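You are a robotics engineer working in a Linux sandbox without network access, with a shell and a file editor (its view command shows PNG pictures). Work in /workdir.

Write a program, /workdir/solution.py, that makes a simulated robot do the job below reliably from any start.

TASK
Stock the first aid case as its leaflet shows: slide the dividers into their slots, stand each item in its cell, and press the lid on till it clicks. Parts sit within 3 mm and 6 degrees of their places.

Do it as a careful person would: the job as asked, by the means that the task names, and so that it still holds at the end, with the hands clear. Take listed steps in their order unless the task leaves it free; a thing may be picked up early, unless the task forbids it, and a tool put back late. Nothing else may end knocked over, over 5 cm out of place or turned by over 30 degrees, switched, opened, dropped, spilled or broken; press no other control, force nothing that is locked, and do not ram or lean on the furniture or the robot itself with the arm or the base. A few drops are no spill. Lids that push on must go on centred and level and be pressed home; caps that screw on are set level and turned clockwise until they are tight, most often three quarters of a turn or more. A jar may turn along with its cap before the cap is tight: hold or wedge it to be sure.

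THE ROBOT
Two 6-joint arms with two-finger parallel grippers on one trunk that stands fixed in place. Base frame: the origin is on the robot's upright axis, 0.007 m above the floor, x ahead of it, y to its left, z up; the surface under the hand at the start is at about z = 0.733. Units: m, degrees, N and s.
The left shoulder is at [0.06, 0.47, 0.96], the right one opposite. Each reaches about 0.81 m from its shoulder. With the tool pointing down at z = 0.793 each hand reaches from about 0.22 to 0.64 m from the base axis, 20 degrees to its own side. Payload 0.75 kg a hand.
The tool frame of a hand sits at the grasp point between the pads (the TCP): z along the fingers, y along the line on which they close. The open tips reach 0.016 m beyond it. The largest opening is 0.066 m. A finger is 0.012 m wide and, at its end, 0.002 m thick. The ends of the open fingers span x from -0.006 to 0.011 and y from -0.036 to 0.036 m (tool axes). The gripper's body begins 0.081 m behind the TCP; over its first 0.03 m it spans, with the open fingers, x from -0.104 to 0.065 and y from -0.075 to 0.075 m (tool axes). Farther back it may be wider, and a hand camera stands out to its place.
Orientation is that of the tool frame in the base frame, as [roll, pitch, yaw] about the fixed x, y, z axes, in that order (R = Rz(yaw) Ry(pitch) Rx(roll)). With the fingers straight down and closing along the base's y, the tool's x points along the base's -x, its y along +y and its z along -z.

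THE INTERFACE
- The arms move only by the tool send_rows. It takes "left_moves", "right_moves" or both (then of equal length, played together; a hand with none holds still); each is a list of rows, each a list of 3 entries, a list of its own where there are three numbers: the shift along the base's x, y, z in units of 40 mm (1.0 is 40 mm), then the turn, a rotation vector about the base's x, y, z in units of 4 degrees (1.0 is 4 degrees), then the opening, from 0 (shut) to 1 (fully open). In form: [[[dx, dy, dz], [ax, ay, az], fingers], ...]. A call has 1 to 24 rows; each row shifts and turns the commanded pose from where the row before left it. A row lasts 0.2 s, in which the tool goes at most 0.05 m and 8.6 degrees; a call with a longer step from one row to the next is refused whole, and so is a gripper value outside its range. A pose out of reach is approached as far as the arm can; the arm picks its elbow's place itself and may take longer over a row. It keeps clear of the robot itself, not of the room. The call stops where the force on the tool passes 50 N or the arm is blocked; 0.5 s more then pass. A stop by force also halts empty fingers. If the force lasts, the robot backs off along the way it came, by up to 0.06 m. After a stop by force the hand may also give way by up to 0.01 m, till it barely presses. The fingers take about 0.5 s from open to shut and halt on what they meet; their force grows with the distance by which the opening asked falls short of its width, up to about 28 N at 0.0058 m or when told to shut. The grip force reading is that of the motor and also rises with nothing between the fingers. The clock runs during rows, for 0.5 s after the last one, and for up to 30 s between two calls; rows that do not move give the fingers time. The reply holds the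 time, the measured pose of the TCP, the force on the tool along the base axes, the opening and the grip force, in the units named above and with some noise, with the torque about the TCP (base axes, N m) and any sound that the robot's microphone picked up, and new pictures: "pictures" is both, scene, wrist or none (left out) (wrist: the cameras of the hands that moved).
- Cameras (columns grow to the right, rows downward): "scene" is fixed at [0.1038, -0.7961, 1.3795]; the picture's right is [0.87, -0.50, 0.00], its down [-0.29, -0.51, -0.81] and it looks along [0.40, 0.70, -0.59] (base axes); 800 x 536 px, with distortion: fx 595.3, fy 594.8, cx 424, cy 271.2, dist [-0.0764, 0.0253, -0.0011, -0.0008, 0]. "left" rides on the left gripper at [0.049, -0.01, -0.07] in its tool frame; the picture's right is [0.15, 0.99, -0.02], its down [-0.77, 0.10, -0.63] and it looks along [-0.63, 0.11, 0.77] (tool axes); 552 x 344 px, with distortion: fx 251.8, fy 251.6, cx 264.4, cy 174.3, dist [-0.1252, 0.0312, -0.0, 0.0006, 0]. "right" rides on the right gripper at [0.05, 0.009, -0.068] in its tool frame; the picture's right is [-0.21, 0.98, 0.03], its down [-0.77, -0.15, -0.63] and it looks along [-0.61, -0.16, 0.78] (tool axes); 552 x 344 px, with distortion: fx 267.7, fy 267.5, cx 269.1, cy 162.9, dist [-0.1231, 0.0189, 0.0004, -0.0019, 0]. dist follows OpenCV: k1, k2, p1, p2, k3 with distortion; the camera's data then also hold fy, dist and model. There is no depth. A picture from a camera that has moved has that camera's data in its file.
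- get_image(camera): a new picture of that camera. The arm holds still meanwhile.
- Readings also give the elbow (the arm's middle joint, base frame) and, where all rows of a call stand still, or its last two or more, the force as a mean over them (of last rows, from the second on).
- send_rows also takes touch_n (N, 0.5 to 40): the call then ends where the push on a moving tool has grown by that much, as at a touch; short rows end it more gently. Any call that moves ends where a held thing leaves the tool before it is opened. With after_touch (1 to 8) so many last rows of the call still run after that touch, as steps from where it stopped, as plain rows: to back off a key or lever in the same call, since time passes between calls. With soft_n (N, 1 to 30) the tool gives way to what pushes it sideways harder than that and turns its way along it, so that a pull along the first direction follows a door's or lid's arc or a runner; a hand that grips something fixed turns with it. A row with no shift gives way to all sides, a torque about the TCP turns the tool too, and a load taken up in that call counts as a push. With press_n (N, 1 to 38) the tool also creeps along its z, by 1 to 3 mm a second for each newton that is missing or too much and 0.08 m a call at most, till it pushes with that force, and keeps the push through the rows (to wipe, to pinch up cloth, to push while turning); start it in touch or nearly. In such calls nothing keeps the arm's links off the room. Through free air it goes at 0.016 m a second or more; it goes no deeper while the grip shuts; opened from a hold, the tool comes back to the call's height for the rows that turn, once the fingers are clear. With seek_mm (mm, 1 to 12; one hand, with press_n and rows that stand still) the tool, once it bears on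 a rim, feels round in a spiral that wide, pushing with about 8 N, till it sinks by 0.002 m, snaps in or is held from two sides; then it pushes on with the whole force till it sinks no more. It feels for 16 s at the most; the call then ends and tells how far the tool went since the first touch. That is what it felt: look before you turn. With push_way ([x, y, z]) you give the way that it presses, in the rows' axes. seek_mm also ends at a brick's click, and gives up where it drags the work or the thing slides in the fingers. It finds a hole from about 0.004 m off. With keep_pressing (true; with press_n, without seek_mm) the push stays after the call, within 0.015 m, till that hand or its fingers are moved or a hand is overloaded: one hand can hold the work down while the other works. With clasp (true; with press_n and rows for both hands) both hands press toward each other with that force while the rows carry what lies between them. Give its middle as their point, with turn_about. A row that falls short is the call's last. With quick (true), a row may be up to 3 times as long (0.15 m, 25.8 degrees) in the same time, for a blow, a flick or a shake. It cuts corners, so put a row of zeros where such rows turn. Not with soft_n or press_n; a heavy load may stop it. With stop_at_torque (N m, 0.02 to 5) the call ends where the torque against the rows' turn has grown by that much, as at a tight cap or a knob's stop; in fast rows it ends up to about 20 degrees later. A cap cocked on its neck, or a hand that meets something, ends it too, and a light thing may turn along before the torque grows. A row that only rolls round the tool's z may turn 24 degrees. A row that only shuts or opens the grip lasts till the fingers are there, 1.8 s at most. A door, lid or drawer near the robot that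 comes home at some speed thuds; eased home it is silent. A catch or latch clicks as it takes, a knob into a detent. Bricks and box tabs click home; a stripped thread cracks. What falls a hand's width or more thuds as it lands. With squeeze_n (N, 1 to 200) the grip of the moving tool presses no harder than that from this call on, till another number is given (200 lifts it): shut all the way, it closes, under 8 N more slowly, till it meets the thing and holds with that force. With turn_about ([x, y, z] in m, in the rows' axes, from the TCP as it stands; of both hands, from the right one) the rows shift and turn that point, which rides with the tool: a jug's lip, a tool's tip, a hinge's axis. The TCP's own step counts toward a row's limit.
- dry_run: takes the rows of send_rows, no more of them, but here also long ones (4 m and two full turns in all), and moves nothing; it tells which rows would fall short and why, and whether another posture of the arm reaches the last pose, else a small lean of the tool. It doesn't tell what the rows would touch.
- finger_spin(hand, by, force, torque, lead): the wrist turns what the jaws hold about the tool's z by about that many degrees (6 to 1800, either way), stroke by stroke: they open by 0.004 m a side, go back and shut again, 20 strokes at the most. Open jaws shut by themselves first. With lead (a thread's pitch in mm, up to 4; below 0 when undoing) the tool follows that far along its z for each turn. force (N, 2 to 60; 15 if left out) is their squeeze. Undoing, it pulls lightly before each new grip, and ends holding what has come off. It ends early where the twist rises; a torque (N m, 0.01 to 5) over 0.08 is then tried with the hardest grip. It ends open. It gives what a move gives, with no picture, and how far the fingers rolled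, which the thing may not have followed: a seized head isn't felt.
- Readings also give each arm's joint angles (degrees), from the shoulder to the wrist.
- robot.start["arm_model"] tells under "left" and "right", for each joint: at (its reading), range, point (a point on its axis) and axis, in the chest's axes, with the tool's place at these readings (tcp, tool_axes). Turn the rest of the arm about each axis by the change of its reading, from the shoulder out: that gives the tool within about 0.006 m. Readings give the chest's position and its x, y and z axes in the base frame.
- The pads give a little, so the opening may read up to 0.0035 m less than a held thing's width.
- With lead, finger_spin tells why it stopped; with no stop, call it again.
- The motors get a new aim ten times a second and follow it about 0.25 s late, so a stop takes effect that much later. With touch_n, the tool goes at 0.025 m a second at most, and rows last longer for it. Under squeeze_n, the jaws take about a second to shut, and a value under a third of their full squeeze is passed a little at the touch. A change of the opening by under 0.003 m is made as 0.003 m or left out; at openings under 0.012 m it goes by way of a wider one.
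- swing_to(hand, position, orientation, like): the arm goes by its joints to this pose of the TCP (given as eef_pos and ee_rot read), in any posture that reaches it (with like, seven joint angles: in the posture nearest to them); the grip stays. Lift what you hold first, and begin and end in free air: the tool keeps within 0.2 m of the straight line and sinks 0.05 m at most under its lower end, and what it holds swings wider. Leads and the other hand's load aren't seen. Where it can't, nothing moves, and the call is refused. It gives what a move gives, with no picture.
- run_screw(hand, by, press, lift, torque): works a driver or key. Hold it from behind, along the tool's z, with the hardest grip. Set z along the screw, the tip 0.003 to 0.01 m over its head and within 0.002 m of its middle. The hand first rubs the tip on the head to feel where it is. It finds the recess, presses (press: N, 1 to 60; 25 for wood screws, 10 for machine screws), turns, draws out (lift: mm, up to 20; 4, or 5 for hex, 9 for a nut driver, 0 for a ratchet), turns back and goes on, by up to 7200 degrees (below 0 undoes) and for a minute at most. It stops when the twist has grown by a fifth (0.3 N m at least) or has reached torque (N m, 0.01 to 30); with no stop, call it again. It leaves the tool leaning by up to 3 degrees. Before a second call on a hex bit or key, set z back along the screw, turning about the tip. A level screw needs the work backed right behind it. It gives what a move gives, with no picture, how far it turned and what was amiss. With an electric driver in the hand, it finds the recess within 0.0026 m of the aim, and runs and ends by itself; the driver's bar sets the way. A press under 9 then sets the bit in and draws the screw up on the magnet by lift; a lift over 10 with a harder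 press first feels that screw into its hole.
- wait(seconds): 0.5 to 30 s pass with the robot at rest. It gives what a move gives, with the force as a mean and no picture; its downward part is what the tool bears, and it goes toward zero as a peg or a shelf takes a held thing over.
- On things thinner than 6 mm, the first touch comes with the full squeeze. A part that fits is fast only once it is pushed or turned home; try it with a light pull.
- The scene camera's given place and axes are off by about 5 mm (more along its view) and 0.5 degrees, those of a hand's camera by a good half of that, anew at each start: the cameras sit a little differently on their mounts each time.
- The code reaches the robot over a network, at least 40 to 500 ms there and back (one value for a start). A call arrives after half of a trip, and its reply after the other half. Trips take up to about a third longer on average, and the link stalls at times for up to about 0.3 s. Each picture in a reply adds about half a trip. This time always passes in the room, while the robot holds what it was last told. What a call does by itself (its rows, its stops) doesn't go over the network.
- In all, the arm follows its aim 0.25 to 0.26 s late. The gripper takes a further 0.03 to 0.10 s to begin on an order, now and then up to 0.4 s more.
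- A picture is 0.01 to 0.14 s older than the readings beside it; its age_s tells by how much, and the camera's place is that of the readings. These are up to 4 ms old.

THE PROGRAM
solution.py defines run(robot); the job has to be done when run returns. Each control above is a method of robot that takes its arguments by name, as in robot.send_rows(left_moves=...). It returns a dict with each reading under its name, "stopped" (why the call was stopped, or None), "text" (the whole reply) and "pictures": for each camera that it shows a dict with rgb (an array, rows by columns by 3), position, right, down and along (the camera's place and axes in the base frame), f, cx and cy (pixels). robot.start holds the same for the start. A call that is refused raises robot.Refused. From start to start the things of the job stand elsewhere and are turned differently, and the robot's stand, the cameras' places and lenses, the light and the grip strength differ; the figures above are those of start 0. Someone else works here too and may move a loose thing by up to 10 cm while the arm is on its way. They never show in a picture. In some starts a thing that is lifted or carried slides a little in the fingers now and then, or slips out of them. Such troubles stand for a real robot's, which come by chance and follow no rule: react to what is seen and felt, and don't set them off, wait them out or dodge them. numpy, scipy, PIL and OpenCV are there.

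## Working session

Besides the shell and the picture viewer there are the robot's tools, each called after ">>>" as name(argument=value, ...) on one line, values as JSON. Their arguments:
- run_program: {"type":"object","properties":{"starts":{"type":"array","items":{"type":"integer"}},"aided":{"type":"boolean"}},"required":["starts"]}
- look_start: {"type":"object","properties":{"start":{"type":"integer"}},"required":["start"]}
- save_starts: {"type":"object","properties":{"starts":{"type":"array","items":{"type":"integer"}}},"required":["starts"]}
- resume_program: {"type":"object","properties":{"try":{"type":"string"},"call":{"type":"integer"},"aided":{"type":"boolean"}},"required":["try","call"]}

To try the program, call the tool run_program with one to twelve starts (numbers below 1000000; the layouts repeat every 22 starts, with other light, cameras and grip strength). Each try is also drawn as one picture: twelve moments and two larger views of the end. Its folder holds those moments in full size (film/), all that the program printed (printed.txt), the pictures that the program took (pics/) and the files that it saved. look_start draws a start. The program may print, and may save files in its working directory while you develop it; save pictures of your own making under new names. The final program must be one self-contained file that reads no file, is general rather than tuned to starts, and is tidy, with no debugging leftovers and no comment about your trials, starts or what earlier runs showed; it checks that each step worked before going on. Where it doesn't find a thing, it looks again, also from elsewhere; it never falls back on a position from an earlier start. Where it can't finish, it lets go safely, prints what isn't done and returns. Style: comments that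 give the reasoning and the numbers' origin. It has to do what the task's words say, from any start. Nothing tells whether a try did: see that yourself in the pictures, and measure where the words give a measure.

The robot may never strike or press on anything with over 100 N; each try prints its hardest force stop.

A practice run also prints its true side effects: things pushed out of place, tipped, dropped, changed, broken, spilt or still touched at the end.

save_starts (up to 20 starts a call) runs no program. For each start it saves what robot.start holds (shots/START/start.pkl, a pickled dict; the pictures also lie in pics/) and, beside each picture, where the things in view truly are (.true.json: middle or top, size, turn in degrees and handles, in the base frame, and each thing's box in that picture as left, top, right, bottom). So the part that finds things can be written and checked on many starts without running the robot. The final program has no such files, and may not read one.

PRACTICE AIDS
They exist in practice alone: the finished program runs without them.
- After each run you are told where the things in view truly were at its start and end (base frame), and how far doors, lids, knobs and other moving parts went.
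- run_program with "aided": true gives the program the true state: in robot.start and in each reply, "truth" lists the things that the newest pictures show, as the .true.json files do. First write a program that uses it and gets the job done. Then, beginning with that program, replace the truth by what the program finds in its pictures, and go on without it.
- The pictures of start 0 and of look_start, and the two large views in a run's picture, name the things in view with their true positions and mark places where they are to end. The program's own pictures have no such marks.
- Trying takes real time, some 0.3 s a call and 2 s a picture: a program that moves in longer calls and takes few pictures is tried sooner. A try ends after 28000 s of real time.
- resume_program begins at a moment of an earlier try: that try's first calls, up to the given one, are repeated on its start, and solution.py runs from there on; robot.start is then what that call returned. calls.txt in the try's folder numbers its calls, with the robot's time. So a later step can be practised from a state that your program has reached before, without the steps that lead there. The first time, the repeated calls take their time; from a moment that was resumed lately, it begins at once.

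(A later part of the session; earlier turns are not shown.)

```bash
cd /workdir && cat src/60_job.py
```

```text
# ----------------------------------------------------------------------------
# The job
# ----------------------------------------------------------------------------

# By how much a held part may be off, about the fingers' ends, if it has stayed as gripped and if it hasn't.
UNMOVED = np.array([0.7, 0.4, 0.7, 0.6, 0.8, 0.8]) * spread(MM, DEG)
SLID = np.array([3, 0.4, 3, 2, 4, 1.5]) * spread(MM, DEG)
IN_SEAT = np.diag([3 * MM, 3 * MM, 0.7 * MM, 1 * DEG, 1 * DEG, 3 * DEG])
BULGE = np.array([0.65 * MM, 0, 0])     # by which the soft roll squeezes out to the fingers' thicker side
TOLERANCE = 3 * MM


def sits(fit, seat, allowed):
    """Whether the part is seen so near its seat, and a degree inside the six that the task allows."""
    x, y, z = fit.thing.middle - seat.middle
    turn = wrap(yaw_of(fit.thing.frame), np.pi) if len(seat.turns) == 2 else 0
    return (fit.confirmed and np.linalg.norm([x, y, max(z, 0)]) < allowed      # nothing sinks into the floor
            and np.hypot(tilt_of(fit.thing.frame), turn) < 5 * DEG)


def is_near(thing, goal):
    """Whether this is an item that stands in the goal's cell, turned as it is to be."""
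    return thing.kind in ITEMS and np.abs(carry(goal - thing.frame, thing.corners)).max() < 12 * MM


class Job(Bench):
    def __init__(self, robot):
        super().__init__(robot)
        self.tries = collections.Counter()      # for each seat
        self.stations = {}                      # where the case was left for each arm's stage of the work
        self.taken_from = None                  # the poses of part and tool at the last grip

    def bring_case(self):
        """Slides the case to where the next stage is easy: the dividers, or the items and the lid."""
        seats = [seat for seat in self.empty_seats if seat.kind is DIVIDER] or self.empty_seats
        tasks = [(self.left if seat.kind in ITEMS else self.right, seat) for seat in seats]
        last = self.stations.get(seats[0].kind is DIVIDER)
        if last is not None and np.abs(carry(last, FOOT) - carry(self.case.frame, FOOT)).max() < 0.02:
            return
        # A touch on their tray topples the dividers, so it is given a wider berth.
        berth = self.trays[0].at(pose((0, 7 * MM * (seats[0].kind is DIVIDER), 0)) @ self.trays[0].frame)
        obstacles = Terrain(0, [*self.trays, berth, *self.leaflet, *filter(self.is_outside, self.loose)])
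        for _ in range(5):
            station = plan_station(self.case, tasks, obstacles, self.borders)
            way = [] if station is None else plan_slide(self.case.frame, station, obstacles)
            if way: note('station', brief(station), 'room', obstacles.room(np.array([self.case.frame, *way]), FOOT) / MM)  #DEV
            terrain = self.terrain(without=self.case)
            while way and np.isinf((move := plan_haul(self.free_arms, self.case, way, terrain)).cost):
                del way[-2:]
            if not way:
                break
            self.slide_case(move, way)
            self.find_case()
            note('   now', brief(self.case.frame))  #DEV
        self.stations[seats[0].kind is DIVIDER] = self.case.frame

    def slide_case(self, move, way):
        """The case twists in the fingers and the arm trails, so each leg starts from a new sighting."""
        arm, grip = move.arm, inverse(self.case.frame) @ move.origin @ move.grip
        note('slide', arm.side, brief(self.case.frame), brief(way[-1]), 'grip', grip[:3, 3] / MM, 'cost %.1f' % move.cost)  #DEV
        arm.opening = move.opening
        self.travel(arm, raised(self.case.frame @ grip, 0.05), pictures='wrist', squeeze_n=CASE.squeeze)
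        seen = self.sight_case(arm.view())
        if seen is None:
            return
        tool = seen @ grip
        arm.move(raised(tool, 0.025), pace=0.012)
        if arm.feel(tool):
            arm.grip(CASE.squeeze)
            note('   gap', arm.gap)  #DEV
            for goal in way + way[-1:]:
                tool = goal @ inverse(raised(self.case.frame, goal[2, 3] - self.tracker.table)) @ tool
                if arm.gap < 2 * MM or not arm.chain.reaches(tool):
                    break
                moved = arm.move(tool, pace=0.008, free=False, stride=5 * MM, pictures='wrist')
                self.tracker.doubt(4 * MM, 3 * DEG, arm.tool @ inverse(grip))
                if self.sight_case(arm.view()) is None or not moved or arm.miss(tool).max() > 0.015:
                    break
                grip = inverse(self.case.frame) @ arm.tool
                note('   leg', mmdeg(step_to(goal, self.case.frame))[[0, 1, 5]], mmdeg(step_to(tool, arm.tool)))  #DEV
            arm.relax()
            arm.release()
        self.tracker.doubt(0.01, 5 * DEG)
        arm.move(raised(arm.tool, 0.045), pace=0.015)

    def direct_move(self, seat):
        """The move that brings the handiest part of its kind to the seat; None if there is no such part."""
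        def plan(thing):
            goals = self.case.frame @ seat.frame @ seat.turns
            nearest = min(goals, key=lambda goal: np.linalg.norm(goal - thing.frame))
            planner, goal = (plan_shift, nearest) if is_near(thing, nearest) else (plan_move, goals[0])
            return planner(self.arms, thing, goal, self.terrain(thing))

        return min((plan(thing) for thing in self.loose if thing.kind is seat.kind),
                   key=lambda move: move.cost, default=None)

    def next_seat(self):
        """The first empty one; but an item that is hemmed in on the table waits till others have made room."""
        def blocked(seat):
            move = self.direct_move(seat)
            return move and np.isinf(move.cost) and self.is_outside(move.thing)

        seats = list(itertools.takewhile(lambda seat: seat.kind in ITEMS, self.empty_seats))
        if not seats or len(self.free_arms) < 2:
            return self.empty_seats[0]
        return next(itertools.filterfalse(blocked, seats), min(seats, key=lambda seat: self.tries[seat]))

    def choose(self, seat):
        """The next move toward the seat, by way of a stop on the table if the part needs a new grip."""
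        goal, move = self.case.frame @ seat.frame, self.direct_move(seat)
        if move is None:
            raise Stuck(f'the {seat.name} is not to be found')
        if move.cost > 13:      # more than two easy moves would cost
            others = self.hiders(move.thing)
            places = itertools.islice(free_places(self.tracker.table, self.trays, others, self.borders), 8)
            stops = [upright(*place, yaw * DEG) @ rest
                     for place in places for yaw in range(0, 360, 45) for rest in move.thing.rests]
            room = Terrain(0, others).room(np.reshape(stops, (-1, 4, 4)), skin_of(move.thing.solids, 10 * MM))
            move = plan_move(self.arms, move.thing, goal, self.terrain(move.thing), np.array(stops)[room > 8 * MM])
        if np.isinf(move.cost):
            self.loose.remove(move.thing)
            raise Mishap(f'no grip takes the {seat.name} to its place')
        return move

    def sight_loose(self, thing, view):
        """The part as this view has it. A dent has no sure size, so it tells less than the table or the case."""
        fit = best_fit(thing, [view], self.hiders(), NUDGED * [1, 1, not thing.dented, 1, 1, 1])
        show('before', fit)  #DEV
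        note('   shift', mmdeg(step_to(thing.frame, fit.thing.frame)))  #DEV
        if not fit.confirmed:
            raise Mishap(f'the {thing.name} is not where it was')
        if not thing.dented or self.is_outside(thing):
            return fit.thing
        in_case = inverse(self.case.frame) @ thing.frame
        self.sight_case(view)
        return thing.at(self.case.frame @ in_case)

    def take(self, move, lift=0.04):
        """Picks the part up, after a look at it past the fingers and another from just above it."""
        arm, thing = move.arm, move.thing
        grip, tool = inverse(thing.frame) @ move.origin @ move.grip, move.origin @ move.grip
        note('take', thing.name, arm.side, brief(move.origin), 'cost %.1f' % (move.cost - 3), 'tip', carry(move.grip, TIP) / MM, 'axis', move.grip[:3, 2] * 100)  #DEV
        rise = carry(thing.frame, thing.corners)[:, 2].max() - carry(tool, TIP)[2] + 8 * MM
        arm.opening = OPEN
        aside = np.sign(arm.mount[1, 3]) * (OPEN - move.opening) / 2
        terrain, skin = self.terrain(), arm.skin(OPEN)
        peeks = [raised(tool @ pose((30 * MM, aside, -back * MM)), up * MM)
                 for up in range(0, 100, 10) for back in (60, 90)]
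        peek = next((peek for peek in peeks if terrain.clearance(peek, skin)[0] > 0.01), peeks[-1])
        self.travel(arm, peek, pictures='wrist', squeeze_n=CASE.squeeze)
        self.loose.remove(thing)
        thing = self.sight_loose(thing, arm.view())
        tool, arm.opening = thing.frame @ grip, move.opening
        arm.move(raised(tool, max(rise + 16 * MM, arm.tool[2, 3] - tool[2, 3])), pace=0.02)
        arm.move(raised(tool, rise), pace=0.012, pictures='wrist')
        tool = self.sight_loose(thing, arm.view()).frame @ grip
        arm.settle(raised(tool, rise), 2 * MM, 4 * MM)
        if not arm.feel(tool):
            raise Mishap(f'the fingers met something at the {thing.name}')
        arm.settle(tool, 2 * MM)
        # A divider that is pushed, snatched or lifted briskly jolts its tray, and the others fall.
        delicate = thing.kind is DIVIDER
        if delicate:
            arm.centre(tool, 0.45 * MM)
        self.gripped.add(thing.kind)
        for squeeze in [5] * delicate + [thing.squeeze]:
            arm.grip(squeeze)
        note('   gap %.1f' % (arm.gap / MM), arm.reply[arm.side + '_gripper_force'])  #DEV
        if not 0.4 * move.width < arm.gap < move.width + 6 * MM:
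            raise Mishap(f'the fingers missed the {thing.name}')
        self.taken_from, arm.clamp = (tool @ inverse(move.grip), tool), arm.gap
        shift = (inverse(arm.tool) @ tool)[:3, 3] * [1, 0, 1] + BULGE * thing.soft      # the fingers centre it
        arm.held = thing.kind.squeezed.at(pose(shift) @ inverse(move.grip))
        arm.bear(thing.weight)
        if delicate:
            arm.move(raised(arm.tool, 0.014), pace=0.004, stride=2 * MM)
        arm.move(raised(tool, lift), pace=0.3 * lift, free=thing.kind is not LID)
        if thing.kind is LID:
            arm.draw_in()

    def sight_held(self, view):
        """Measures how the part sits in the fingers, where it may have slid down or swung.

        One view leaves some doubt, so a greater change is believed only if it fits clearly better.
        """
        arm, axes, hiders = view.arm, view.tool[:3, :3], self.hiders()
        if arm.held.soft:       # its dent varies more than its place does
            return
        guess = arm.held.at(view.tool @ arm.held.frame)
        freedom = linalg.block_diag(axes, axes)
        freedom[:3, 3:] = np.cross(axes.T, guess.place - carry(view.tool, TIP)).T
        fits = [(Fit(guess, [view], hiders, freedom * UNMOVED, (4, 3, 2)), 0.1 * (guess.kind in ITEMS)),
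                (best_fit(guess, [view], hiders, freedom * SLID), 0)]
        if fits[1][0].support < 0.6:
            frames = [raised(guess.frame, -drop * MM) for drop in (8, 16, 24, 32)]
            frames += [view.tool @ pose(TIP + (0, 0, z * MM), (0, turn * DEG, 0)) @ pose(-TIP) @ arm.held.frame
                       for turn in range(-30, 31, 10) for z in (0, 8)]
            fits += [(best_fit(guess.at(frame), [view], hiders, 1.5 * freedom * SLID), -0.1) for frame in frames]
        fit = max(fits, key=lambda entry: entry[0].merit + entry[1])[0]
        show('held', fit)  #DEV
        note('   in hand', mmdeg(step_to(np.eye(4), inverse(guess.frame) @ fit.thing.frame)))  #DEV
        if fit.confirmed:
            arm.held = arm.held.at(inverse(view.tool) @ fit.thing.frame)

    def vantage(self, arm, tool):
        """A pose near this one, turned alike, from which much of the case shows past the hand and its load."""
        steps = np.linspace(-1, 1, 7) * (0.09 + arm.held.size[1] * 0.6)
        shifts = np.array(list(itertools.product(steps, steps, (0.012, 0.05))))
        tools = np.array([pose(shift) @ tool for shift in shifts])
        usable = (arm.chain.slack(tools) > 0) & (self.terrain().clearance(tools, arm.skin(arm.gap)) > 0.01)
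        costs = np.sum((shifts / 0.15) ** 2, 1) + strain(arm, 2 * arm.held.weight, tools)
        view, best = copy.copy(arm.last_view), (np.inf, raised(tool, 0.012))
        view.gap = arm.gap
        for cost, tool in sorted(zip(costs[usable], tools[usable]), key=lambda entry: entry[0]):
            if cost + 0.2 < best[0]:
                view.refresh(tool)
                outline = Outline(view, self.case, [*self.hiders(self.case), arm.held.sign.at(tool @ arm.held.frame)])
                best = min(best, (cost + 150 / (outline.count + 1), tool), key=lambda entry: entry[0])
        return best[1]

    def hover(self, arm, seat, target):
        """Brings the held part to the target over its seat, and returns the case's pose as seen from there."""
        for number in range(4):
            self.travel(arm, self.vantage(arm, self.case.frame @ target @ inverse(arm.held.frame)), pictures='wrist')
            self.sight_held(arm.view())
            case = self.sight_case(arm.last_view)
            if case is None and number % 2 == 0:        # the other hand has a free view
                self.find_case()
                self.bring_case()
                continue
            case = self.case.frame if case is None else case
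            if not self.has_room(arm, raised(case @ seat @ inverse(arm.held.frame), 8 * MM)):
                break
            self.travel(arm, case @ target @ inverse(arm.held.frame), pace=0.02, pictures='wrist')
            if (case := self.sight_both(arm.view(), case)) is not None:
                return case
        raise Mishap(f'the {arm.held.name} cannot be put in as it is held')

    def sight_both(self, view, case):
        """Refines the case's pose by what little shows of it; None if it or the held part has shifted."""
        arm, before = view.arm, view.arm.held
        self.sight_held(view)
        part = arm.held.sign.at(view.tool @ arm.held.frame)
        fit = best_fit(CASE.at(case), [view], [*self.tracker.contents(case), part], 0.3 * JOLTED)
        show('near', fit)  #DEV
        compare(part, fit.thing.frame)  #DEV
        if np.linalg.norm(arm.held.middle - before.middle) > 4 * MM or fit.support < 0.35 and fit.count > 60:
            note('SHIFTED')  #DEV
            arm.held = before
            return None
        return fit.thing.frame if fit.support > 0.5 and fit.count > 40 else case

    def slide_in(self, arm, seat):
        """A divider has 0.6 mm of play lengthwise and no lead-in, which is less than the arm errs.

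        So it goes in by one corner, is drawn against that end of the slot, and is then set level.
        """
        def tilted(end, angle, inward, upward):
            corner = np.array([0, end * DIVIDER.size[1] / 2, 0])
            shift = np.array([0, end * (0.65 - inward), RIM - FLOOR + upward]) * MM
            return seat @ pose(corner + shift, (-end * angle * DEG, 0, 0)) @ pose(-corner)

        def ease(end):
            """The corner on the camera's side goes first, unless the other is easier to reach."""
            slack = arm.chain.slack(self.case.frame @ tilted(end, 8, 0, 0) @ inverse(arm.held.frame))
            return min(slack, 0), end * arm.held.frame[0, 1]

        def sunk():
            return RIM * MM - carry(inverse(case) @ arm.tool @ arm.held.frame, DIVIDER.corners)[:, 2].min()

        for inward in (2.7, 4, 1.5, 2.7, 5):
            end = max((1, -1), key=ease)
            case = self.hover(arm, seat, tilted(end, 8, inward, 9))
            tools = [case @ tilted(end, *step) @ inverse(arm.held.frame) for step in (
                (8, inward, 4), (8, inward, -9), (7, inward - 4, -12), (0, inward - 4.5, -16), (0, 0, -31))]
            arm.move(tools[0], pace=0.01)
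            arm.settle(tools[0], 1.5 * MM, 4 * MM)
            arm.move(tools[1], pace=0.006, free=False)
            note('   corner %.1f' % (sunk() / MM), mmdeg(step_to(tools[1], arm.tool)))  #DEV
            if sunk() > 3 * MM:
                arm.move(*tools[2:4], pace=0.004, free=False)
                note('   half %.1f' % (sunk() / MM), mmdeg(step_to(tools[3], arm.tool)))  #DEV
                if sunk() > 9 * MM:
                    arm.move(tools[4], pace=0.008, free=False)
                    note('   down %.1f' % (sunk() / MM), mmdeg(step_to(tools[4], arm.tool)))  #DEV
                    return
            arm.move(raised(arm.tool, sunk() + 15 * MM), pace=0.008, free=False)
        raise Mishap('the divider does not go into its slot')

    @staticmethod
    def lower(arm, frame):
        """Whether the held item gets right to the floor; a bottle that falls by only 2 mm rocks out of place."""
        down = raised(frame @ inverse(arm.held.frame), -2 * MM)
        arm.move(raised(down, 9 * MM), down, pace=0.006, free=False)
        note('      lower', mmdeg(step_to(down, arm.tool)))  #DEV
        arm.settle(down, 0.9 * MM, 3 * MM, free=False)
        return arm.miss(down)[1] < 9 * MM

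    def stand_in(self, arm, seat):
        """Lowers the item in stages from above its neighbours, with a last look when it is in its cell.

        A thin box swings in the fingers at a touch, so in an end cell it keeps off the divider's tab.
        """
        outward = 3 * np.sign(seat[0, 3]) * (abs(seat[0, 3]) > (UNITS / 2 - 0.75) * PITCH * MM)
        for _ in range(3):
            case = self.hover(arm, seat, raised(seat, 80 * MM))
            high, over, past, inside = (case @ pose(np.multiply(step, MM)) @ seat @ inverse(arm.held.frame)
                                        for step in ((outward, 0, 76), (outward, 0, 54), (0, 0, 35), (0, 0, 15)))
            arm.move(high, pace=0.012)
            if arm.feel(over):
                arm.settle(over, 1.4 * MM, 4 * MM)
                if arm.feel(past) and arm.feel(inside, pictures='wrist'):
                    if (case := self.sight_both(arm.view(), case)) is not None and self.lower(arm, case @ seat):
                        return
            arm.move(raised(past, 55 * MM), pace=0.012, free=False)
        raise Mishap(f'the {arm.held.name} does not go into its cell')

    def shift(self, move):
        """Betters an item's place without lifting it out of its cell, so that it can neither catch nor fall."""
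        self.take(move, lift=9 * MM)
        self.lower(move.arm, self.taken_from[0] @ inverse(move.origin) @ move.goal)

    def put_on(self, arm, seat):
        """The lid fits as closely, so it is hooked over one corner, drawn against it and set level.

        That corner goes down by half of the 9 mm from the rim to the flange, lest it catch outside the flange.
        """
        def tilted(share, outward, upward):
            corner, shift = np.array([0.128, 0.067, 0]), np.array([outward, outward, upward]) * MM
            return seat @ pose(corner + shift, share * DEG * np.array([-3, 1.6, 0])) @ pose(-corner)

        arm.heard = ''
        for outward, height in ((2.2, 4), (3.5, 4), (1.2, 2), (2.2, 5.5)):
            case = self.hover(arm, seat, raised(seat, 62 * MM))
            high, round_items, over, hooked, *rest = (case @ tilted(*step) @ inverse(arm.held.frame) for step in (
                (0, 0, 57), (0, 0, 34), (1, outward, 14), (1, outward, height),
                (1, -2, height - 1), (0, -1.5, -1), (0, 0, -4)))
            arm.move(high, pace=0.012)
            if arm.feel(round_items) and arm.feel(over):
                arm.settle(over, 1.5 * MM, 2 * MM)
                arm.feel(hooked, pace=0.005)
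                arm.settle(hooked, 1.5 * MM, 2.5 * MM, free=False)
                for tool in rest:
                    note('   lid', mmdeg(step_to(np.eye(4), inverse(case @ seat) @ arm.tool @ arm.held.frame)), arm.force)  #DEV
                    arm.feel(tool, pace=0.005)
                note('   lid', mmdeg(step_to(np.eye(4), inverse(case @ seat) @ arm.tool @ arm.held.frame)), arm.force)  #DEV
                if np.all(arm.miss(rest[-1]) < (6 * MM, 11 * MM)):      # its edge is past the rim
                    arm.press((12, 22, 29, 34, 38, 41, 44), until=lambda: arm.clicked)
            if arm.clicked:
                return
            note('LID FAILED')  #DEV
            arm.move(high, pace=0.008, free=False)
            self.check_items()
        raise Mishap('the lid does not click home')

    def set_down(self, arm, frame):
        """Puts the held part down at this pose on the table."""
        note('SET DOWN', brief(frame))  #DEV
        tool = frame @ inverse(arm.held.frame)
        self.travel(arm, raised(tool, 0.04))
        for height in (0.015, -0.001):
            arm.feel(raised(tool, height), pace=0.006)
        self.loose.append(self.let_go(arm).at(frame))

    @staticmethod
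    def let_go(arm):
        part = arm.held
        arm.release()
        arm.move(raised(arm.tool, 0.04), pace=0.01)
        return part

    def inspect(self, arm, seats, distance, leeway=0.0):
        """Checks in two or three views that the parts sit well. Those that don't are loose again.

        The views err by up to a millimetre, and the lid's snap can shift an item by as much. So at first much
        less is allowed than the task does; but a slot holds its divider, and a dented roll is hard to better.
        """
        def passes(seat):
            if seat.kind in ITEMS and self.tries[seat] <= FORCE * seat.soft and not leeway: return False  #DEV
            allowed = (1.5 + 0.25 * self.tries[seat] + 0.5 * (seat.kind is DIVIDER) + 0.3 * seat.soft) * MM + leeway
            return len(views) > 1 and sits(fits[seat], seat, min(allowed, TOLERANCE) - 0.3 * MM * (3 - len(views)))

        views, fits = [], {}
        place = carry(self.case.frame, np.mean([seat.middle for seat in seats], 0))
        for view in self.looks(arm, place, distance, ((25, 30, -30), (15, -45, 15), (35, 0, 30))):
            if (case := self.sight_case(view)) is None:
                self.find_case()
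                continue
            view.refresh(inverse(case) @ view.tool)
            views.append(view)
            for seat in seats:
                others = [CASE.at(np.eye(4)), *(part for other, part in self.seated.items() if other is not seat)]
                fits[seat] = best_fit(self.seated[seat], views, others, IN_SEAT)
                show('after', fits[seat])  #DEV
                note('   SEAT', seat.name, mmdeg(np.r_[fits[seat].thing.middle - seat.middle, step_to(self.seated[seat].frame, fits[seat].thing.frame)[3:]]), 's%.2f c%.2f' % (fits[seat].support, fits[seat].colouring))  #DEV
                compare(fits[seat].thing.at(case @ fits[seat].thing.frame), case)  #DEV
            seats = list(itertools.filterfalse(passes, seats))
            if not seats:
                return
        for seat in filter(fits.get, seats):
            if (fit := fits[seat]).confirmed or fit.quality < 0.2:
                note('UNSEATED', seat.name)  #DEV
                del self.seated[seat]
            if fit.confirmed:
                self.loose.append(fit.thing.at(self.case.frame @ fit.thing.frame))
                if sits(fit, seat, TOLERANCE) and np.isinf(self.direct_move(seat).cost):    # it will do, and must
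                    self.loose.pop()
                    self.seated[seat] = fit.thing

    def check_items(self):
        """Makes sure that none has been pushed aside since it was put in."""
        items = [seat for seat in self.seats if seat.kind in ITEMS]
        self.inspect(self.free_arms[0], items, 0.28, leeway=0.3 * MM)
        if not all(seat in self.seated for seat in items):
            raise Mishap(f'the {self.empty_seats[0].name} has shifted in its cell')

    def stock(self, seat):
        """Moves one part to the seat or toward it."""
        self.free_hands()
        self.search(self.at_work[0].tool[:3, 3])
        self.unseen = []
        self.bring_case()
        if seat.kind is LID:
            self.check_items()
        move = self.choose(seat)
        target = inverse(self.case.frame) @ move.goal
        move.arm.tried += [move.origin @ move.grip, move.goal @ move.grip]
        if is_near(move.thing.at(move.origin), move.goal):
            self.shift(move)
        else:
            self.take(move)
            if not move.last:
                self.set_down(move.arm, move.goal)
                return
            {DIVIDER: self.slide_in, LID: self.put_on}.get(seat.kind, self.stand_in)(move.arm, target)
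        self.seated[seat] = self.let_go(move.arm).at(target)
        move.arm.tried = []
        if seat.kind is not LID:
            self.inspect(move.arm, [seat], 0.2)

    def put_back(self, arm):
        """Where it was taken. If it has swung too far for that, the hand goes back as it came."""
        frame, tool = self.taken_from
        if not self.has_room(arm, raised(frame, 8 * MM) @ inverse(arm.held.frame)):
            feet = [carry(stand, arm.held.corners)[:, 2].min() for stand in (frame, tool @ arm.held.frame)]
            frame = raised(tool, max(0, feet[0] - feet[1])) @ arm.held.frame
        self.set_down(arm, frame)

    def free_hands(self):
        """Puts back what a hand holds, and lifts the fingers clear."""
        for arm in self.arms:
            if arm.held:
                self.put_back(arm)
            elif arm.tool[2, 3] < self.tracker.table + 0.11:
                self.let_go(arm)

    def work(self):
        if self.seats: self.survey = bool  #DEV
        if not any(attempt(self.survey) for _ in range(3)):
            raise Stuck('the things on the table cannot be made out')
        while self.empty_seats:
            checkpoint(self)  #DEV
            seat = self.next_seat()
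            self.tries[seat] += 1
            if self.tries[seat] > 10:
                raise Stuck(f'the {seat.name} would not go into its place')
            if self.tries[seat] == 1:
                self.left.tried, self.right.tried = [], []
            if self.tries[seat] % 3 == 0:       # another place for the case may help
                self.stations.clear()
            attempt(self.stock, seat)


def attempt(step, *arguments):
    """Whether the step gets through without a mishap."""
    try:
        step(*arguments)
    except Mishap as mishap:
        note('MISHAP', mishap)  #DEV
        print(f'Trying again, as {mishap}.')
        return False
    return True


def run(robot):
    job = Job(robot)
    job = restore(job, robot)  #DEV
    try:
        job.work()
        print('The case is stocked and its lid has clicked home.')
    except Stuck as trouble:
        left = ', '.join(seat.name for seat in job.empty_seats) or 'everything'
        print(f'Not done, as {trouble}. Still to be put in place: {left}.')
        with contextlib.suppress(Stuck):
            job.free_hands()
    for arm in list(job.at_work):
        with contextlib.suppress(Stuck):
            job.park(arm)
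```

```bash
cd /workdir && cat src/40_case.py src/50_bench.py
```

```text
# ----------------------------------------------------------------------------
# The case, which also serves as the target that both arms are calibrated on
# ----------------------------------------------------------------------------

JOLTED = np.diag([5 * MM, 5 * MM, 4 * MM, 0.8 * DEG, 0.8 * DEG, 2 * DEG])


class CaseTracker:
    """Where the case is, and the zeros of the twelve joints that make all views of it agree.

    The case stands level, so it also gives the true vertical and the table's height.
    """

    def __init__(self, arms):
        self.arms = arms
        self.seated = {}        # for each seat that is filled, the part as it sits in the case
        zeros = np.tile([1, 1, 1.2, 2.2, 2.2, 2.2], 2) * DEG
        self.estimate = Estimate(np.r_[np.zeros(12), 0.5, 0.08, 0.74, -90 * DEG], np.r_[zeros, 1, 1, 8 * MM, 1])
        self.publish()

    @property
    def table(self):
        return self.estimate.mean[14]

    def publish(self):
        self.case = CASE.at(upright(*self.estimate.mean[12:]))
        for arm, zeros in zip(self.arms, self.estimate.mean[:12].reshape(2, 6)):
            arm.zeros = zeros.copy()

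    def doubt(self, shift, turn, frame=None):
        """The case may have been moved by so much, from where it was or from this pose."""
        if frame is not None:
            self.estimate.mean[[12, 13, 15]] = *frame[:2, 3], yaw_of(frame)
        self.estimate.loosen(slice(12, 16), [shift, shift, 0, turn])
        self.publish()

    def contents(self, frame):
        return [part.at(frame @ part.frame) for part in self.seated.values()]

    def fit(self, view, frame, others, reaches=(3, 2)):
        return Fit(CASE.at(frame), [view], [*others, *self.contents(frame)], ANYHOW, reaches)

    def match(self, view, frame, others, margin=0.005):
        """The best fit near this pose. The ribs repeat, so one unit to either side is tried too."""
        frame = best_fit(CASE.at(frame), [view], [*others, *self.contents(frame)], JOLTED).thing.frame
        fit = self.fit(view, frame, others)
        while True:
            beside = [self.fit(view, fit.thing.frame @ pose((side * PITCH * MM, 0, 0)), others) for side in (-1, 1)]
            best = max(beside, key=lambda fit: fit.quality)
            if best.quality < fit.quality + margin:
                return fit
            fit = best

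    def search(self, view, half_width, others):
        """The best fits so far around; an arm not yet calibrated sees the case higher or lower."""
        scan, yaws = Scan([view], self.case.place, half_width), yaw_of(self.case.frame) + np.arange(-60, 61, 3) * DEG
        guesses = [guess.frame for height in self.table + np.array([-14, 0, 14]) * MM
                   for guess in scan.candidates(CASE.at(pose((0, 0, height))), yaws, 3)]
        fits = sorted((self.fit(view, guess, others, (6, 4, 2)) for guess in guesses),
                      key=lambda fit: fit.quality * fit.count ** 0.5)
        return [self.match(view, fit.thing.frame, others) for fit in fits[-2:] if fit.count > 80]

    def absorb(self, view, fit):
        """Takes in a sighting, unless it has the case off the table or tilted."""
        tool, jacobian = view.arm.chain.forward(view.angles + view.arm.zeros)
        lever = np.eye(6)
        lever[:3, 3:] = np.cross(np.eye(3), fit.thing.place - tool[:3, 3]).T
        terms = np.zeros((6, 16))
        first = 6 * self.arms.index(view.arm)
        terms[:, first:first + 6] = -lever @ jacobian
        terms[[0, 1, 2, 5], [12, 13, 14, 15]] = 1
        noise = fit.covariance + lever @ np.diag(spread(0.5 * MM, 0.15 * DEG) ** 2) @ lever.T
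        miss = step_to(self.case.frame, fit.thing.frame)
        note('   surprise %.1f' % self.estimate.surprise(terms, miss, noise))  #DEV
        if self.estimate.surprise(terms, miss, noise) > 6:      # it has been moved
            self.doubt(0.05, 20 * DEG)
        if self.estimate.surprise(terms, miss, noise) > 14:
            return False
        self.estimate.update(terms, miss, noise)
        self.publish()
        view.refresh()
        return True


# ----------------------------------------------------------------------------
# What is known of the table, and the looking that it takes
# ----------------------------------------------------------------------------

# Ways to look at a place: slant from the vertical, bearing from the shoulder's, and roll (degrees).
SIGHTS = np.array(list(itertools.product(range(5, 66, 10), range(-75, 76, 15), range(-60, 61, 15))))
ALL_ROUND = [(20, 0, 0), (45, -40, 40), (30, -30, -50), (45, 40, -40), (30, 30, 50)]
FROM_ABOVE = [(5, 0, 0), (25, -45, 15), (25, 45, -15)]
NUDGED = np.diag([4 * MM, 4 * MM, 2 * MM, 0.5 * DEG, 0.5 * DEG, 3 * DEG])
SHIFTED = np.diag([4 * MM, 4 * MM, 3 * MM, 0, 0, 5 * DEG])
TUMBLED = np.diag([5 * MM, 5 * MM, 6 * MM, 10 * DEG, 10 * DEG, 6 * DEG])


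class Bench:
    def __init__(self, robot):
        self.left, self.right = self.arms = [Arm(robot, side) for side in ('left', 'right')]
        self.tracker = CaseTracker(self.arms)
        self.unseen = [UNSEEN.at(self.case.frame)]
        self.trays, self.leaflet = [], []
        self.seats = []         # all parts as they are to sit in the case, in the order of the work
        self.seated = self.tracker.seated
        self.loose = []         # parts that have been found and aren't in their seats
        self.gripped = set()    # the kinds of part that the fingers have closed on
        self.borders = None     # of the part of the table that is known to be there
        self.at_work = list(self.arms)

    @property
    def case(self):
        return self.tracker.case

    @property
    def empty_seats(self):
        return [seat for seat in self.seats if seat not in self.seated]

    @property
    def missing(self):
        return (collections.Counter(seat.kind for seat in self.empty_seats)
                - collections.Counter(thing.kind for thing in self.loose))

    @property
    def free_arms(self):
        return [arm for arm in self.arms if not arm.held]

    def is_outside(self, thing):
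        return self.case.distance([thing.place])[0] > 0.01

    def hiders(self, without=None):
        things = self.case, *self.tracker.contents(self.case.frame), *self.loose, *self.leaflet
        return [thing for thing in things if thing is not without]

    def terrain(self, without=None):
        return Terrain(self.tracker.table, [DECK, *self.hiders(without), *self.trays, *self.unseen])

    def park(self, arm):
        up = arm.chain.within_reach(raised(arm.tool, max(0, self.tracker.table + 0.2 - arm.tool[2, 3])))
        arm.cross(up, arm.home)
        self.at_work.remove(arm)

    def has_room(self, arm, tool):
        return arm.chain.reaches(tool) and self.terrain().clearance(tool, arm.skin(arm.gap, load=False))[0] > 0

    def travel(self, arm, goal, **options):
        """Goes up, across at the least height that clears everything, and down. One arm works at a time."""
        for other in set(self.at_work) - {arm}:
            self.park(other)
        self.at_work = [arm]
        terrain, skin = self.terrain(), arm.skin(max(arm.gap, arm.opening))
        slip = 0.015 if arm.held else 0         # with the margin, as far as a load can slide down in the fingers
        for height in max(arm.tool[2, 3], goal[2, 3]) + np.arange(0, 0.2, 0.015):
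            ends = [arm.chain.within_reach(raised(end, height - end[2, 3])) for end in (arm.tool, goal)]
            if terrain.clearance(raised(arm.chain.line(*ends, 0.012), -slip), skin).min() > 0.02:
                break
        corners = [corner for corner, end in zip(ends, (arm.tool, goal)) if corner[2, 3] > end[2, 3] + MM]
        arm.cross(*corners, goal, **options)

    def look(self, arm, place, distance, sight):
        """A view of the place, taken as nearly in the given way as the arm can."""
        axis = unit(TIP / 2 - arm.mount[:3, 3])         # the line of sight between the fingers
        plumb = pose(turn=unit(np.cross(UP, DOWN @ axis)) * np.arccos(axis[2]))[:3, :3] @ DOWN
        bearing = np.arctan2(*(place - arm.chain.shoulder)[1::-1])
        slant, turn, roll = SIGHTS.T * DEG
        tools = np.tile(np.eye(4), (5, len(SIGHTS), 1, 1))
        tools[..., :3, :3] = Rotation.from_euler('ZYZ', np.c_[bearing + turn, -slant, roll]).as_matrix() @ plumb
        stretches = np.array([[1], [1.15], [1.3], [1.55], [1.9]])
        aims = arm.mount[:3, 3] + axis * stretches * distance
        tools[..., :3, 3] = place - np.einsum('knij,kj->kni', tools[..., :3, :3], aims)
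        costs = np.sum(((SIGHTS - sight) / [20, 45, 45]) ** 2, 1) + ((stretches - 1) / 0.3) ** 2
        fair = arm.chain.slack(tools) > 2 * DEG
        tools = tools[fair][np.argsort(costs[fair])]
        terrain, skin = self.terrain(), arm.skin(OPEN)
        for tool in tools:
            if terrain.clearance(tool, skin)[0] > 0.02:
                arm.opening = OPEN
                self.travel(arm, tool, pictures='wrist')
                return arm.view()
        return None

    def looks(self, arm, place, distance, sights):
        return (view for sight in sights if (view := self.look(arm, place, distance, sight)))

    def sight_case(self, view, wide=False):
        """The case's pose as this view has it, or None. A `wide` search needs all of it in view."""
        held = view.arm.held
        others = self.loose + ([held.sign.at(view.tool @ held.frame)] if held else [])
        fit = self.tracker.match(view, self.case.frame, others, 0.005 if wide else 0.06)
        if wide:
            if fit.support < 0.66:
                fit = max([fit, *self.tracker.search(view, 0.33, others)], key=lambda fit: fit.quality)
            found = fit.support > 0.58 and fit.count > 100
        else:
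            self.tracker.doubt(2 * MM, 1 * DEG)
            found = fit.support > 0.5 and np.linalg.norm(fit.thing.place - self.case.place) < 16 * MM
        show('case', fit)  #DEV
        if found and fit.count > 50 and self.tracker.absorb(view, fit):
            return Fit(self.case, [view], fit.others, NUDGED, (4, 3, 2)).thing.frame
        note('CASE NOT SEEN')  #DEV
        return None

    def find_case(self):
        for arm in sorted(self.free_arms, key=lambda arm: arm not in self.at_work):
            for view in self.looks(arm, self.case.middle, 0.3, FROM_ABOVE):
                before = self.case.place
                if self.sight_case(view, wide=True) is not None and np.linalg.norm(self.case.place - before) < 0.015:
                    return
        raise Mishap('the case is not to be seen')

    def calibrate(self, arm):
        """Finds the camera's mount and white, and the joints' zeros, in views of the case all round."""
        views, whites = [], []
        mounted = False
        for sight in ALL_ROUND[:1] + ALL_ROUND * 2:
            view = self.look(arm, self.case.middle, 0.26 if views else 0.36, sight)
            mounted = mounted or view and arm.find_mount([view])
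            if view and mounted and self.sight_case(view, wide=True) is not None:
                views.append(view)
                rgb = covered(view, self.case)['white'] * arm.white
                rgb = rgb[rgb.max(1) < 248]
                rgb = rgb[rgb.sum(1) >= np.median(rgb.sum(1))]
                whites.append(np.median(rgb / rgb.mean(1, keepdims=True), 0))
                arm.white = np.median(whites, 0)
                self.unseen = [UNSEEN.at(self.case.frame)]
                if len(views) > len(ALL_ROUND):
                    for view in views:
                        view.refresh()
                    return views
        raise Mishap(f'the case is not to be seen from the {arm.side} hand')

    def spot(self, thing, views):
        """The best fit of a big thing that stands on the table, within 20 cm and 40 degrees of its pose."""
        yaws = yaw_of(thing.frame) + np.arange(-40, 41, 2) * DEG
        guesses = Scan(views, thing.place, 0.33).candidates(thing.at(pose(self.tracker.table * UP)), yaws, 24)
        fit = max((Fit(guess, views, self.hiders(), ON_TABLE, (12, 8, 4, 3)) for guess in (thing, *guesses)
                   if np.linalg.norm(guess.place - thing.place) < 0.2), key=lambda fit: fit.evidence)
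        show(thing.name, fit)  #DEV
        return fit

    def measure_tray(self, tray, views):
        """The trays come in various sizes, so each side is shifted to where the views confirm it best."""
        frame = raised(tray.frame, self.tracker.table - tray.place[2])
        sides = np.transpose(span(tray.size[:2] / MM))
        for side in np.eye(4).reshape(4, 2, 2):
            sides = max((sides + by * side for by in range(-24, 25, 3)), key=lambda sides: Fit(
                make_tray(*sides).at(frame), views, self.loose, 0.02 * ON_TABLE, (3,)).support)
        tray = make_tray(*sides).at(frame)
        show('tray', Fit(tray, views, self.loose, 0.02 * ON_TABLE, (3,))); note('   sides', sides.ravel())  #DEV
        return tray

    def read_leaflet(self, views):
        """The parts at their seats, once two views of the drawing agree on them."""
        guess, readings = LEAFLET.at(self.case.frame @ pose((0, 0.2, 0))), []
        for sight in ((55, 0, 0), (55, -30, 0), (45, 30, 0)):
            views += self.looks(self.right, guess.place + 0.05 * UP, 0.3, [sight])
            fit = self.spot(guess, views)
            if fit.support > 0.7:
                break
        self.leaflet = [fit.thing]
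        for arm in self.right, self.left:
            sights = (55, 0, 0), (45, arm.sign * 30, 0), (35, 0, 15), (55, -arm.sign * 30, 0)
            for view in self.looks(arm, (fit.thing.frame @ PANEL)[:3, 3], 0.2, sights):
                close = Fit(fit.thing, [view], (), np.diag(spread(3 * MM, 0.5 * DEG)), (6, 3, 2))
                show('panel', close)  #DEV
                if close.support > 0.6 and (seats := read_drawing(view, close.thing)):
                    readings.append([seat.name for seat in seats])
                    if readings[-1] in readings[:-1]:
                        return seats
        raise Mishap('the leaflet cannot be read')

    def recognise(self, parts, views, place, fallen=False, least=0.0):
        """Adds such missing parts as the views show round the place, in this quality, to the loose ones."""
        scan, fits, parts = Scan(views, place, 0.26), [], list(filter(self.missing.get, parts))
        for part in dict.fromkeys(parts + [part.squeezed for part in parts if part in self.gripped]):
            # What has fallen may lie on any face, also in the case or on top of it.
            rests = [raised(rest, height * MM) for rest in part.rests for height in (0, 18, RIM)]
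            for rest in rests if fallen else rests[:1]:
                yaws = np.arange(0, 360 if tilt_of(rest) else 180 if len(part.turns) == 2 else 1, 5) * DEG
                resting = part.at(raised(rest, self.tracker.table + TRAY_FLOOR))
                for guess in scan.candidates(resting, yaws, 4 + sum(seat.kind is part.kind for seat in self.seats)):
                    fits.append(best_fit(guess, views, self.hiders(), TUMBLED if fallen else SHIFTED))
        for fit in sorted(fits, key=lambda fit: -fit.quality):
            thing, inner, others = fit.thing, fit.thing.inner_points, self.hiders()
            # No two things are in one place, and a thin divider mustn't be found again just beside itself.
            overlaps = (other.distance(inner) < (5 if other.name == thing.name else 1) * MM for other in others)
            if self.missing[thing.kind] and all(overlap.mean() < 0.2 for overlap in overlaps):
                if fallen and self.is_outside(thing) and tilt_of(thing.frame) < 10 * DEG:       # it can't float
                    standing = upright(*thing.place[:2], self.tracker.table + TRAY_FLOOR, yaw_of(thing.frame))
                    thing = best_fit(thing.at(standing), views, others, SHIFTED).thing
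                fit = Fit(thing, views, others, SHIFTED, (3, 2))
                sign = Fit(thing.sign.at(fit.thing.frame), views, others, SHIFTED, (2,))    # the lid's body is faint
                show(fit.thing.name, fit, save=False)  #DEV
                if sign.confirmed and sign.count > 40 and fit.support + sign.support > 1 and sign.quality > least:
                    self.loose.append(fit.thing)
        show_all(views, self.loose)  #DEV

    def survey(self):
        """Finds the case, the leaflet behind it, and the trays with the parts to its right and left."""
        self.trays, self.leaflet, self.loose = [], [], []
        for arm in list(self.at_work):
            self.park(arm)
        self.calibrate(self.left)
        self.seats = self.read_leaflet(self.calibrate(self.right)) + [LID.at(LID_SEAT)]
        for arm, parts in ((self.right, [DIVIDER, LID]), (self.left, ITEMS)):
            tray = TRAYS[arm.side].at(self.case.frame @ pose((-arm.sign * 0.31, -0.05, 0)))
            views = list(self.looks(arm, tray.place, 0.38, FROM_ABOVE[:1]))
            tray = self.spot(tray, views).thing
            views += self.looks(arm, carry(tray.frame, [0, -tray.size[1] / 5, 0]), 0.3, FROM_ABOVE)
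            self.recognise(parts, views, tray.place)
            middle = np.mean([thing.place for thing in self.loose if thing.kind in parts] or [tray.place], 0)
            tray = self.spot(tray.at(pose(middle - tray.place) @ tray.frame), views).thing
            if np.linalg.norm(tray.place - middle) > 0.12:
                raise Mishap(f'no tray shows under the parts on the {arm.side}')
            self.trays.append(self.measure_tray(tray, views))
        note('missing', [part.name for part in self.missing.elements()])  #DEV
        # The trays stand on the table, so all that lies between them is table too.
        corners = np.concatenate([carry(thing.frame, thing.corners) for thing in (*self.trays, self.case)])
        self.borders = ConvexHull(corners[:, :2]).equations

    def search(self, near):
        """Looks for the missing parts: first near the place, then on the trays, then farther out."""
        places = [near, *(tray.place for tray in self.trays), self.case.place]
        places += [place + (x, y, 0) for place in places[:3] for x, y in ((0, 0.15), (0, -0.15))]
        for place in places:
            if not self.missing:
                return
            note('SEARCH', [part.name for part in self.missing.elements()], place / MM)  #DEV
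            place = np.r_[place[:2], self.tracker.table]
            arm = min(self.free_arms, key=lambda arm: np.linalg.norm(place - arm.chain.shoulder))
            if not (views := list(self.looks(arm, place, 0.3, FROM_ABOVE))):
                continue
            # Whatever moved one part may have moved its neighbours and their tray.
            for thing in [thing for thing in self.loose if np.linalg.norm(thing.place - place) < 0.2]:
                fit = best_fit(thing, views, self.hiders(thing), NUDGED)
                if fit.count > 40:
                    self.loose.remove(thing)
                    self.loose += [fit.thing] * bool(fit.confirmed)
            for k, tray in enumerate(self.trays):
                if np.linalg.norm(tray.place - place) < 0.2 and (fit := self.spot(tray, views)).support > 0.55:
                    self.trays[k] = fit.thing
            # A box on its side fits fairly as one that stands; but among many poses some fit fairly by chance.
            for fallen, least in (False, 0.62), (True, 0.42), (False, 0):
                self.recognise(self.missing, views, place, fallen, least)
```

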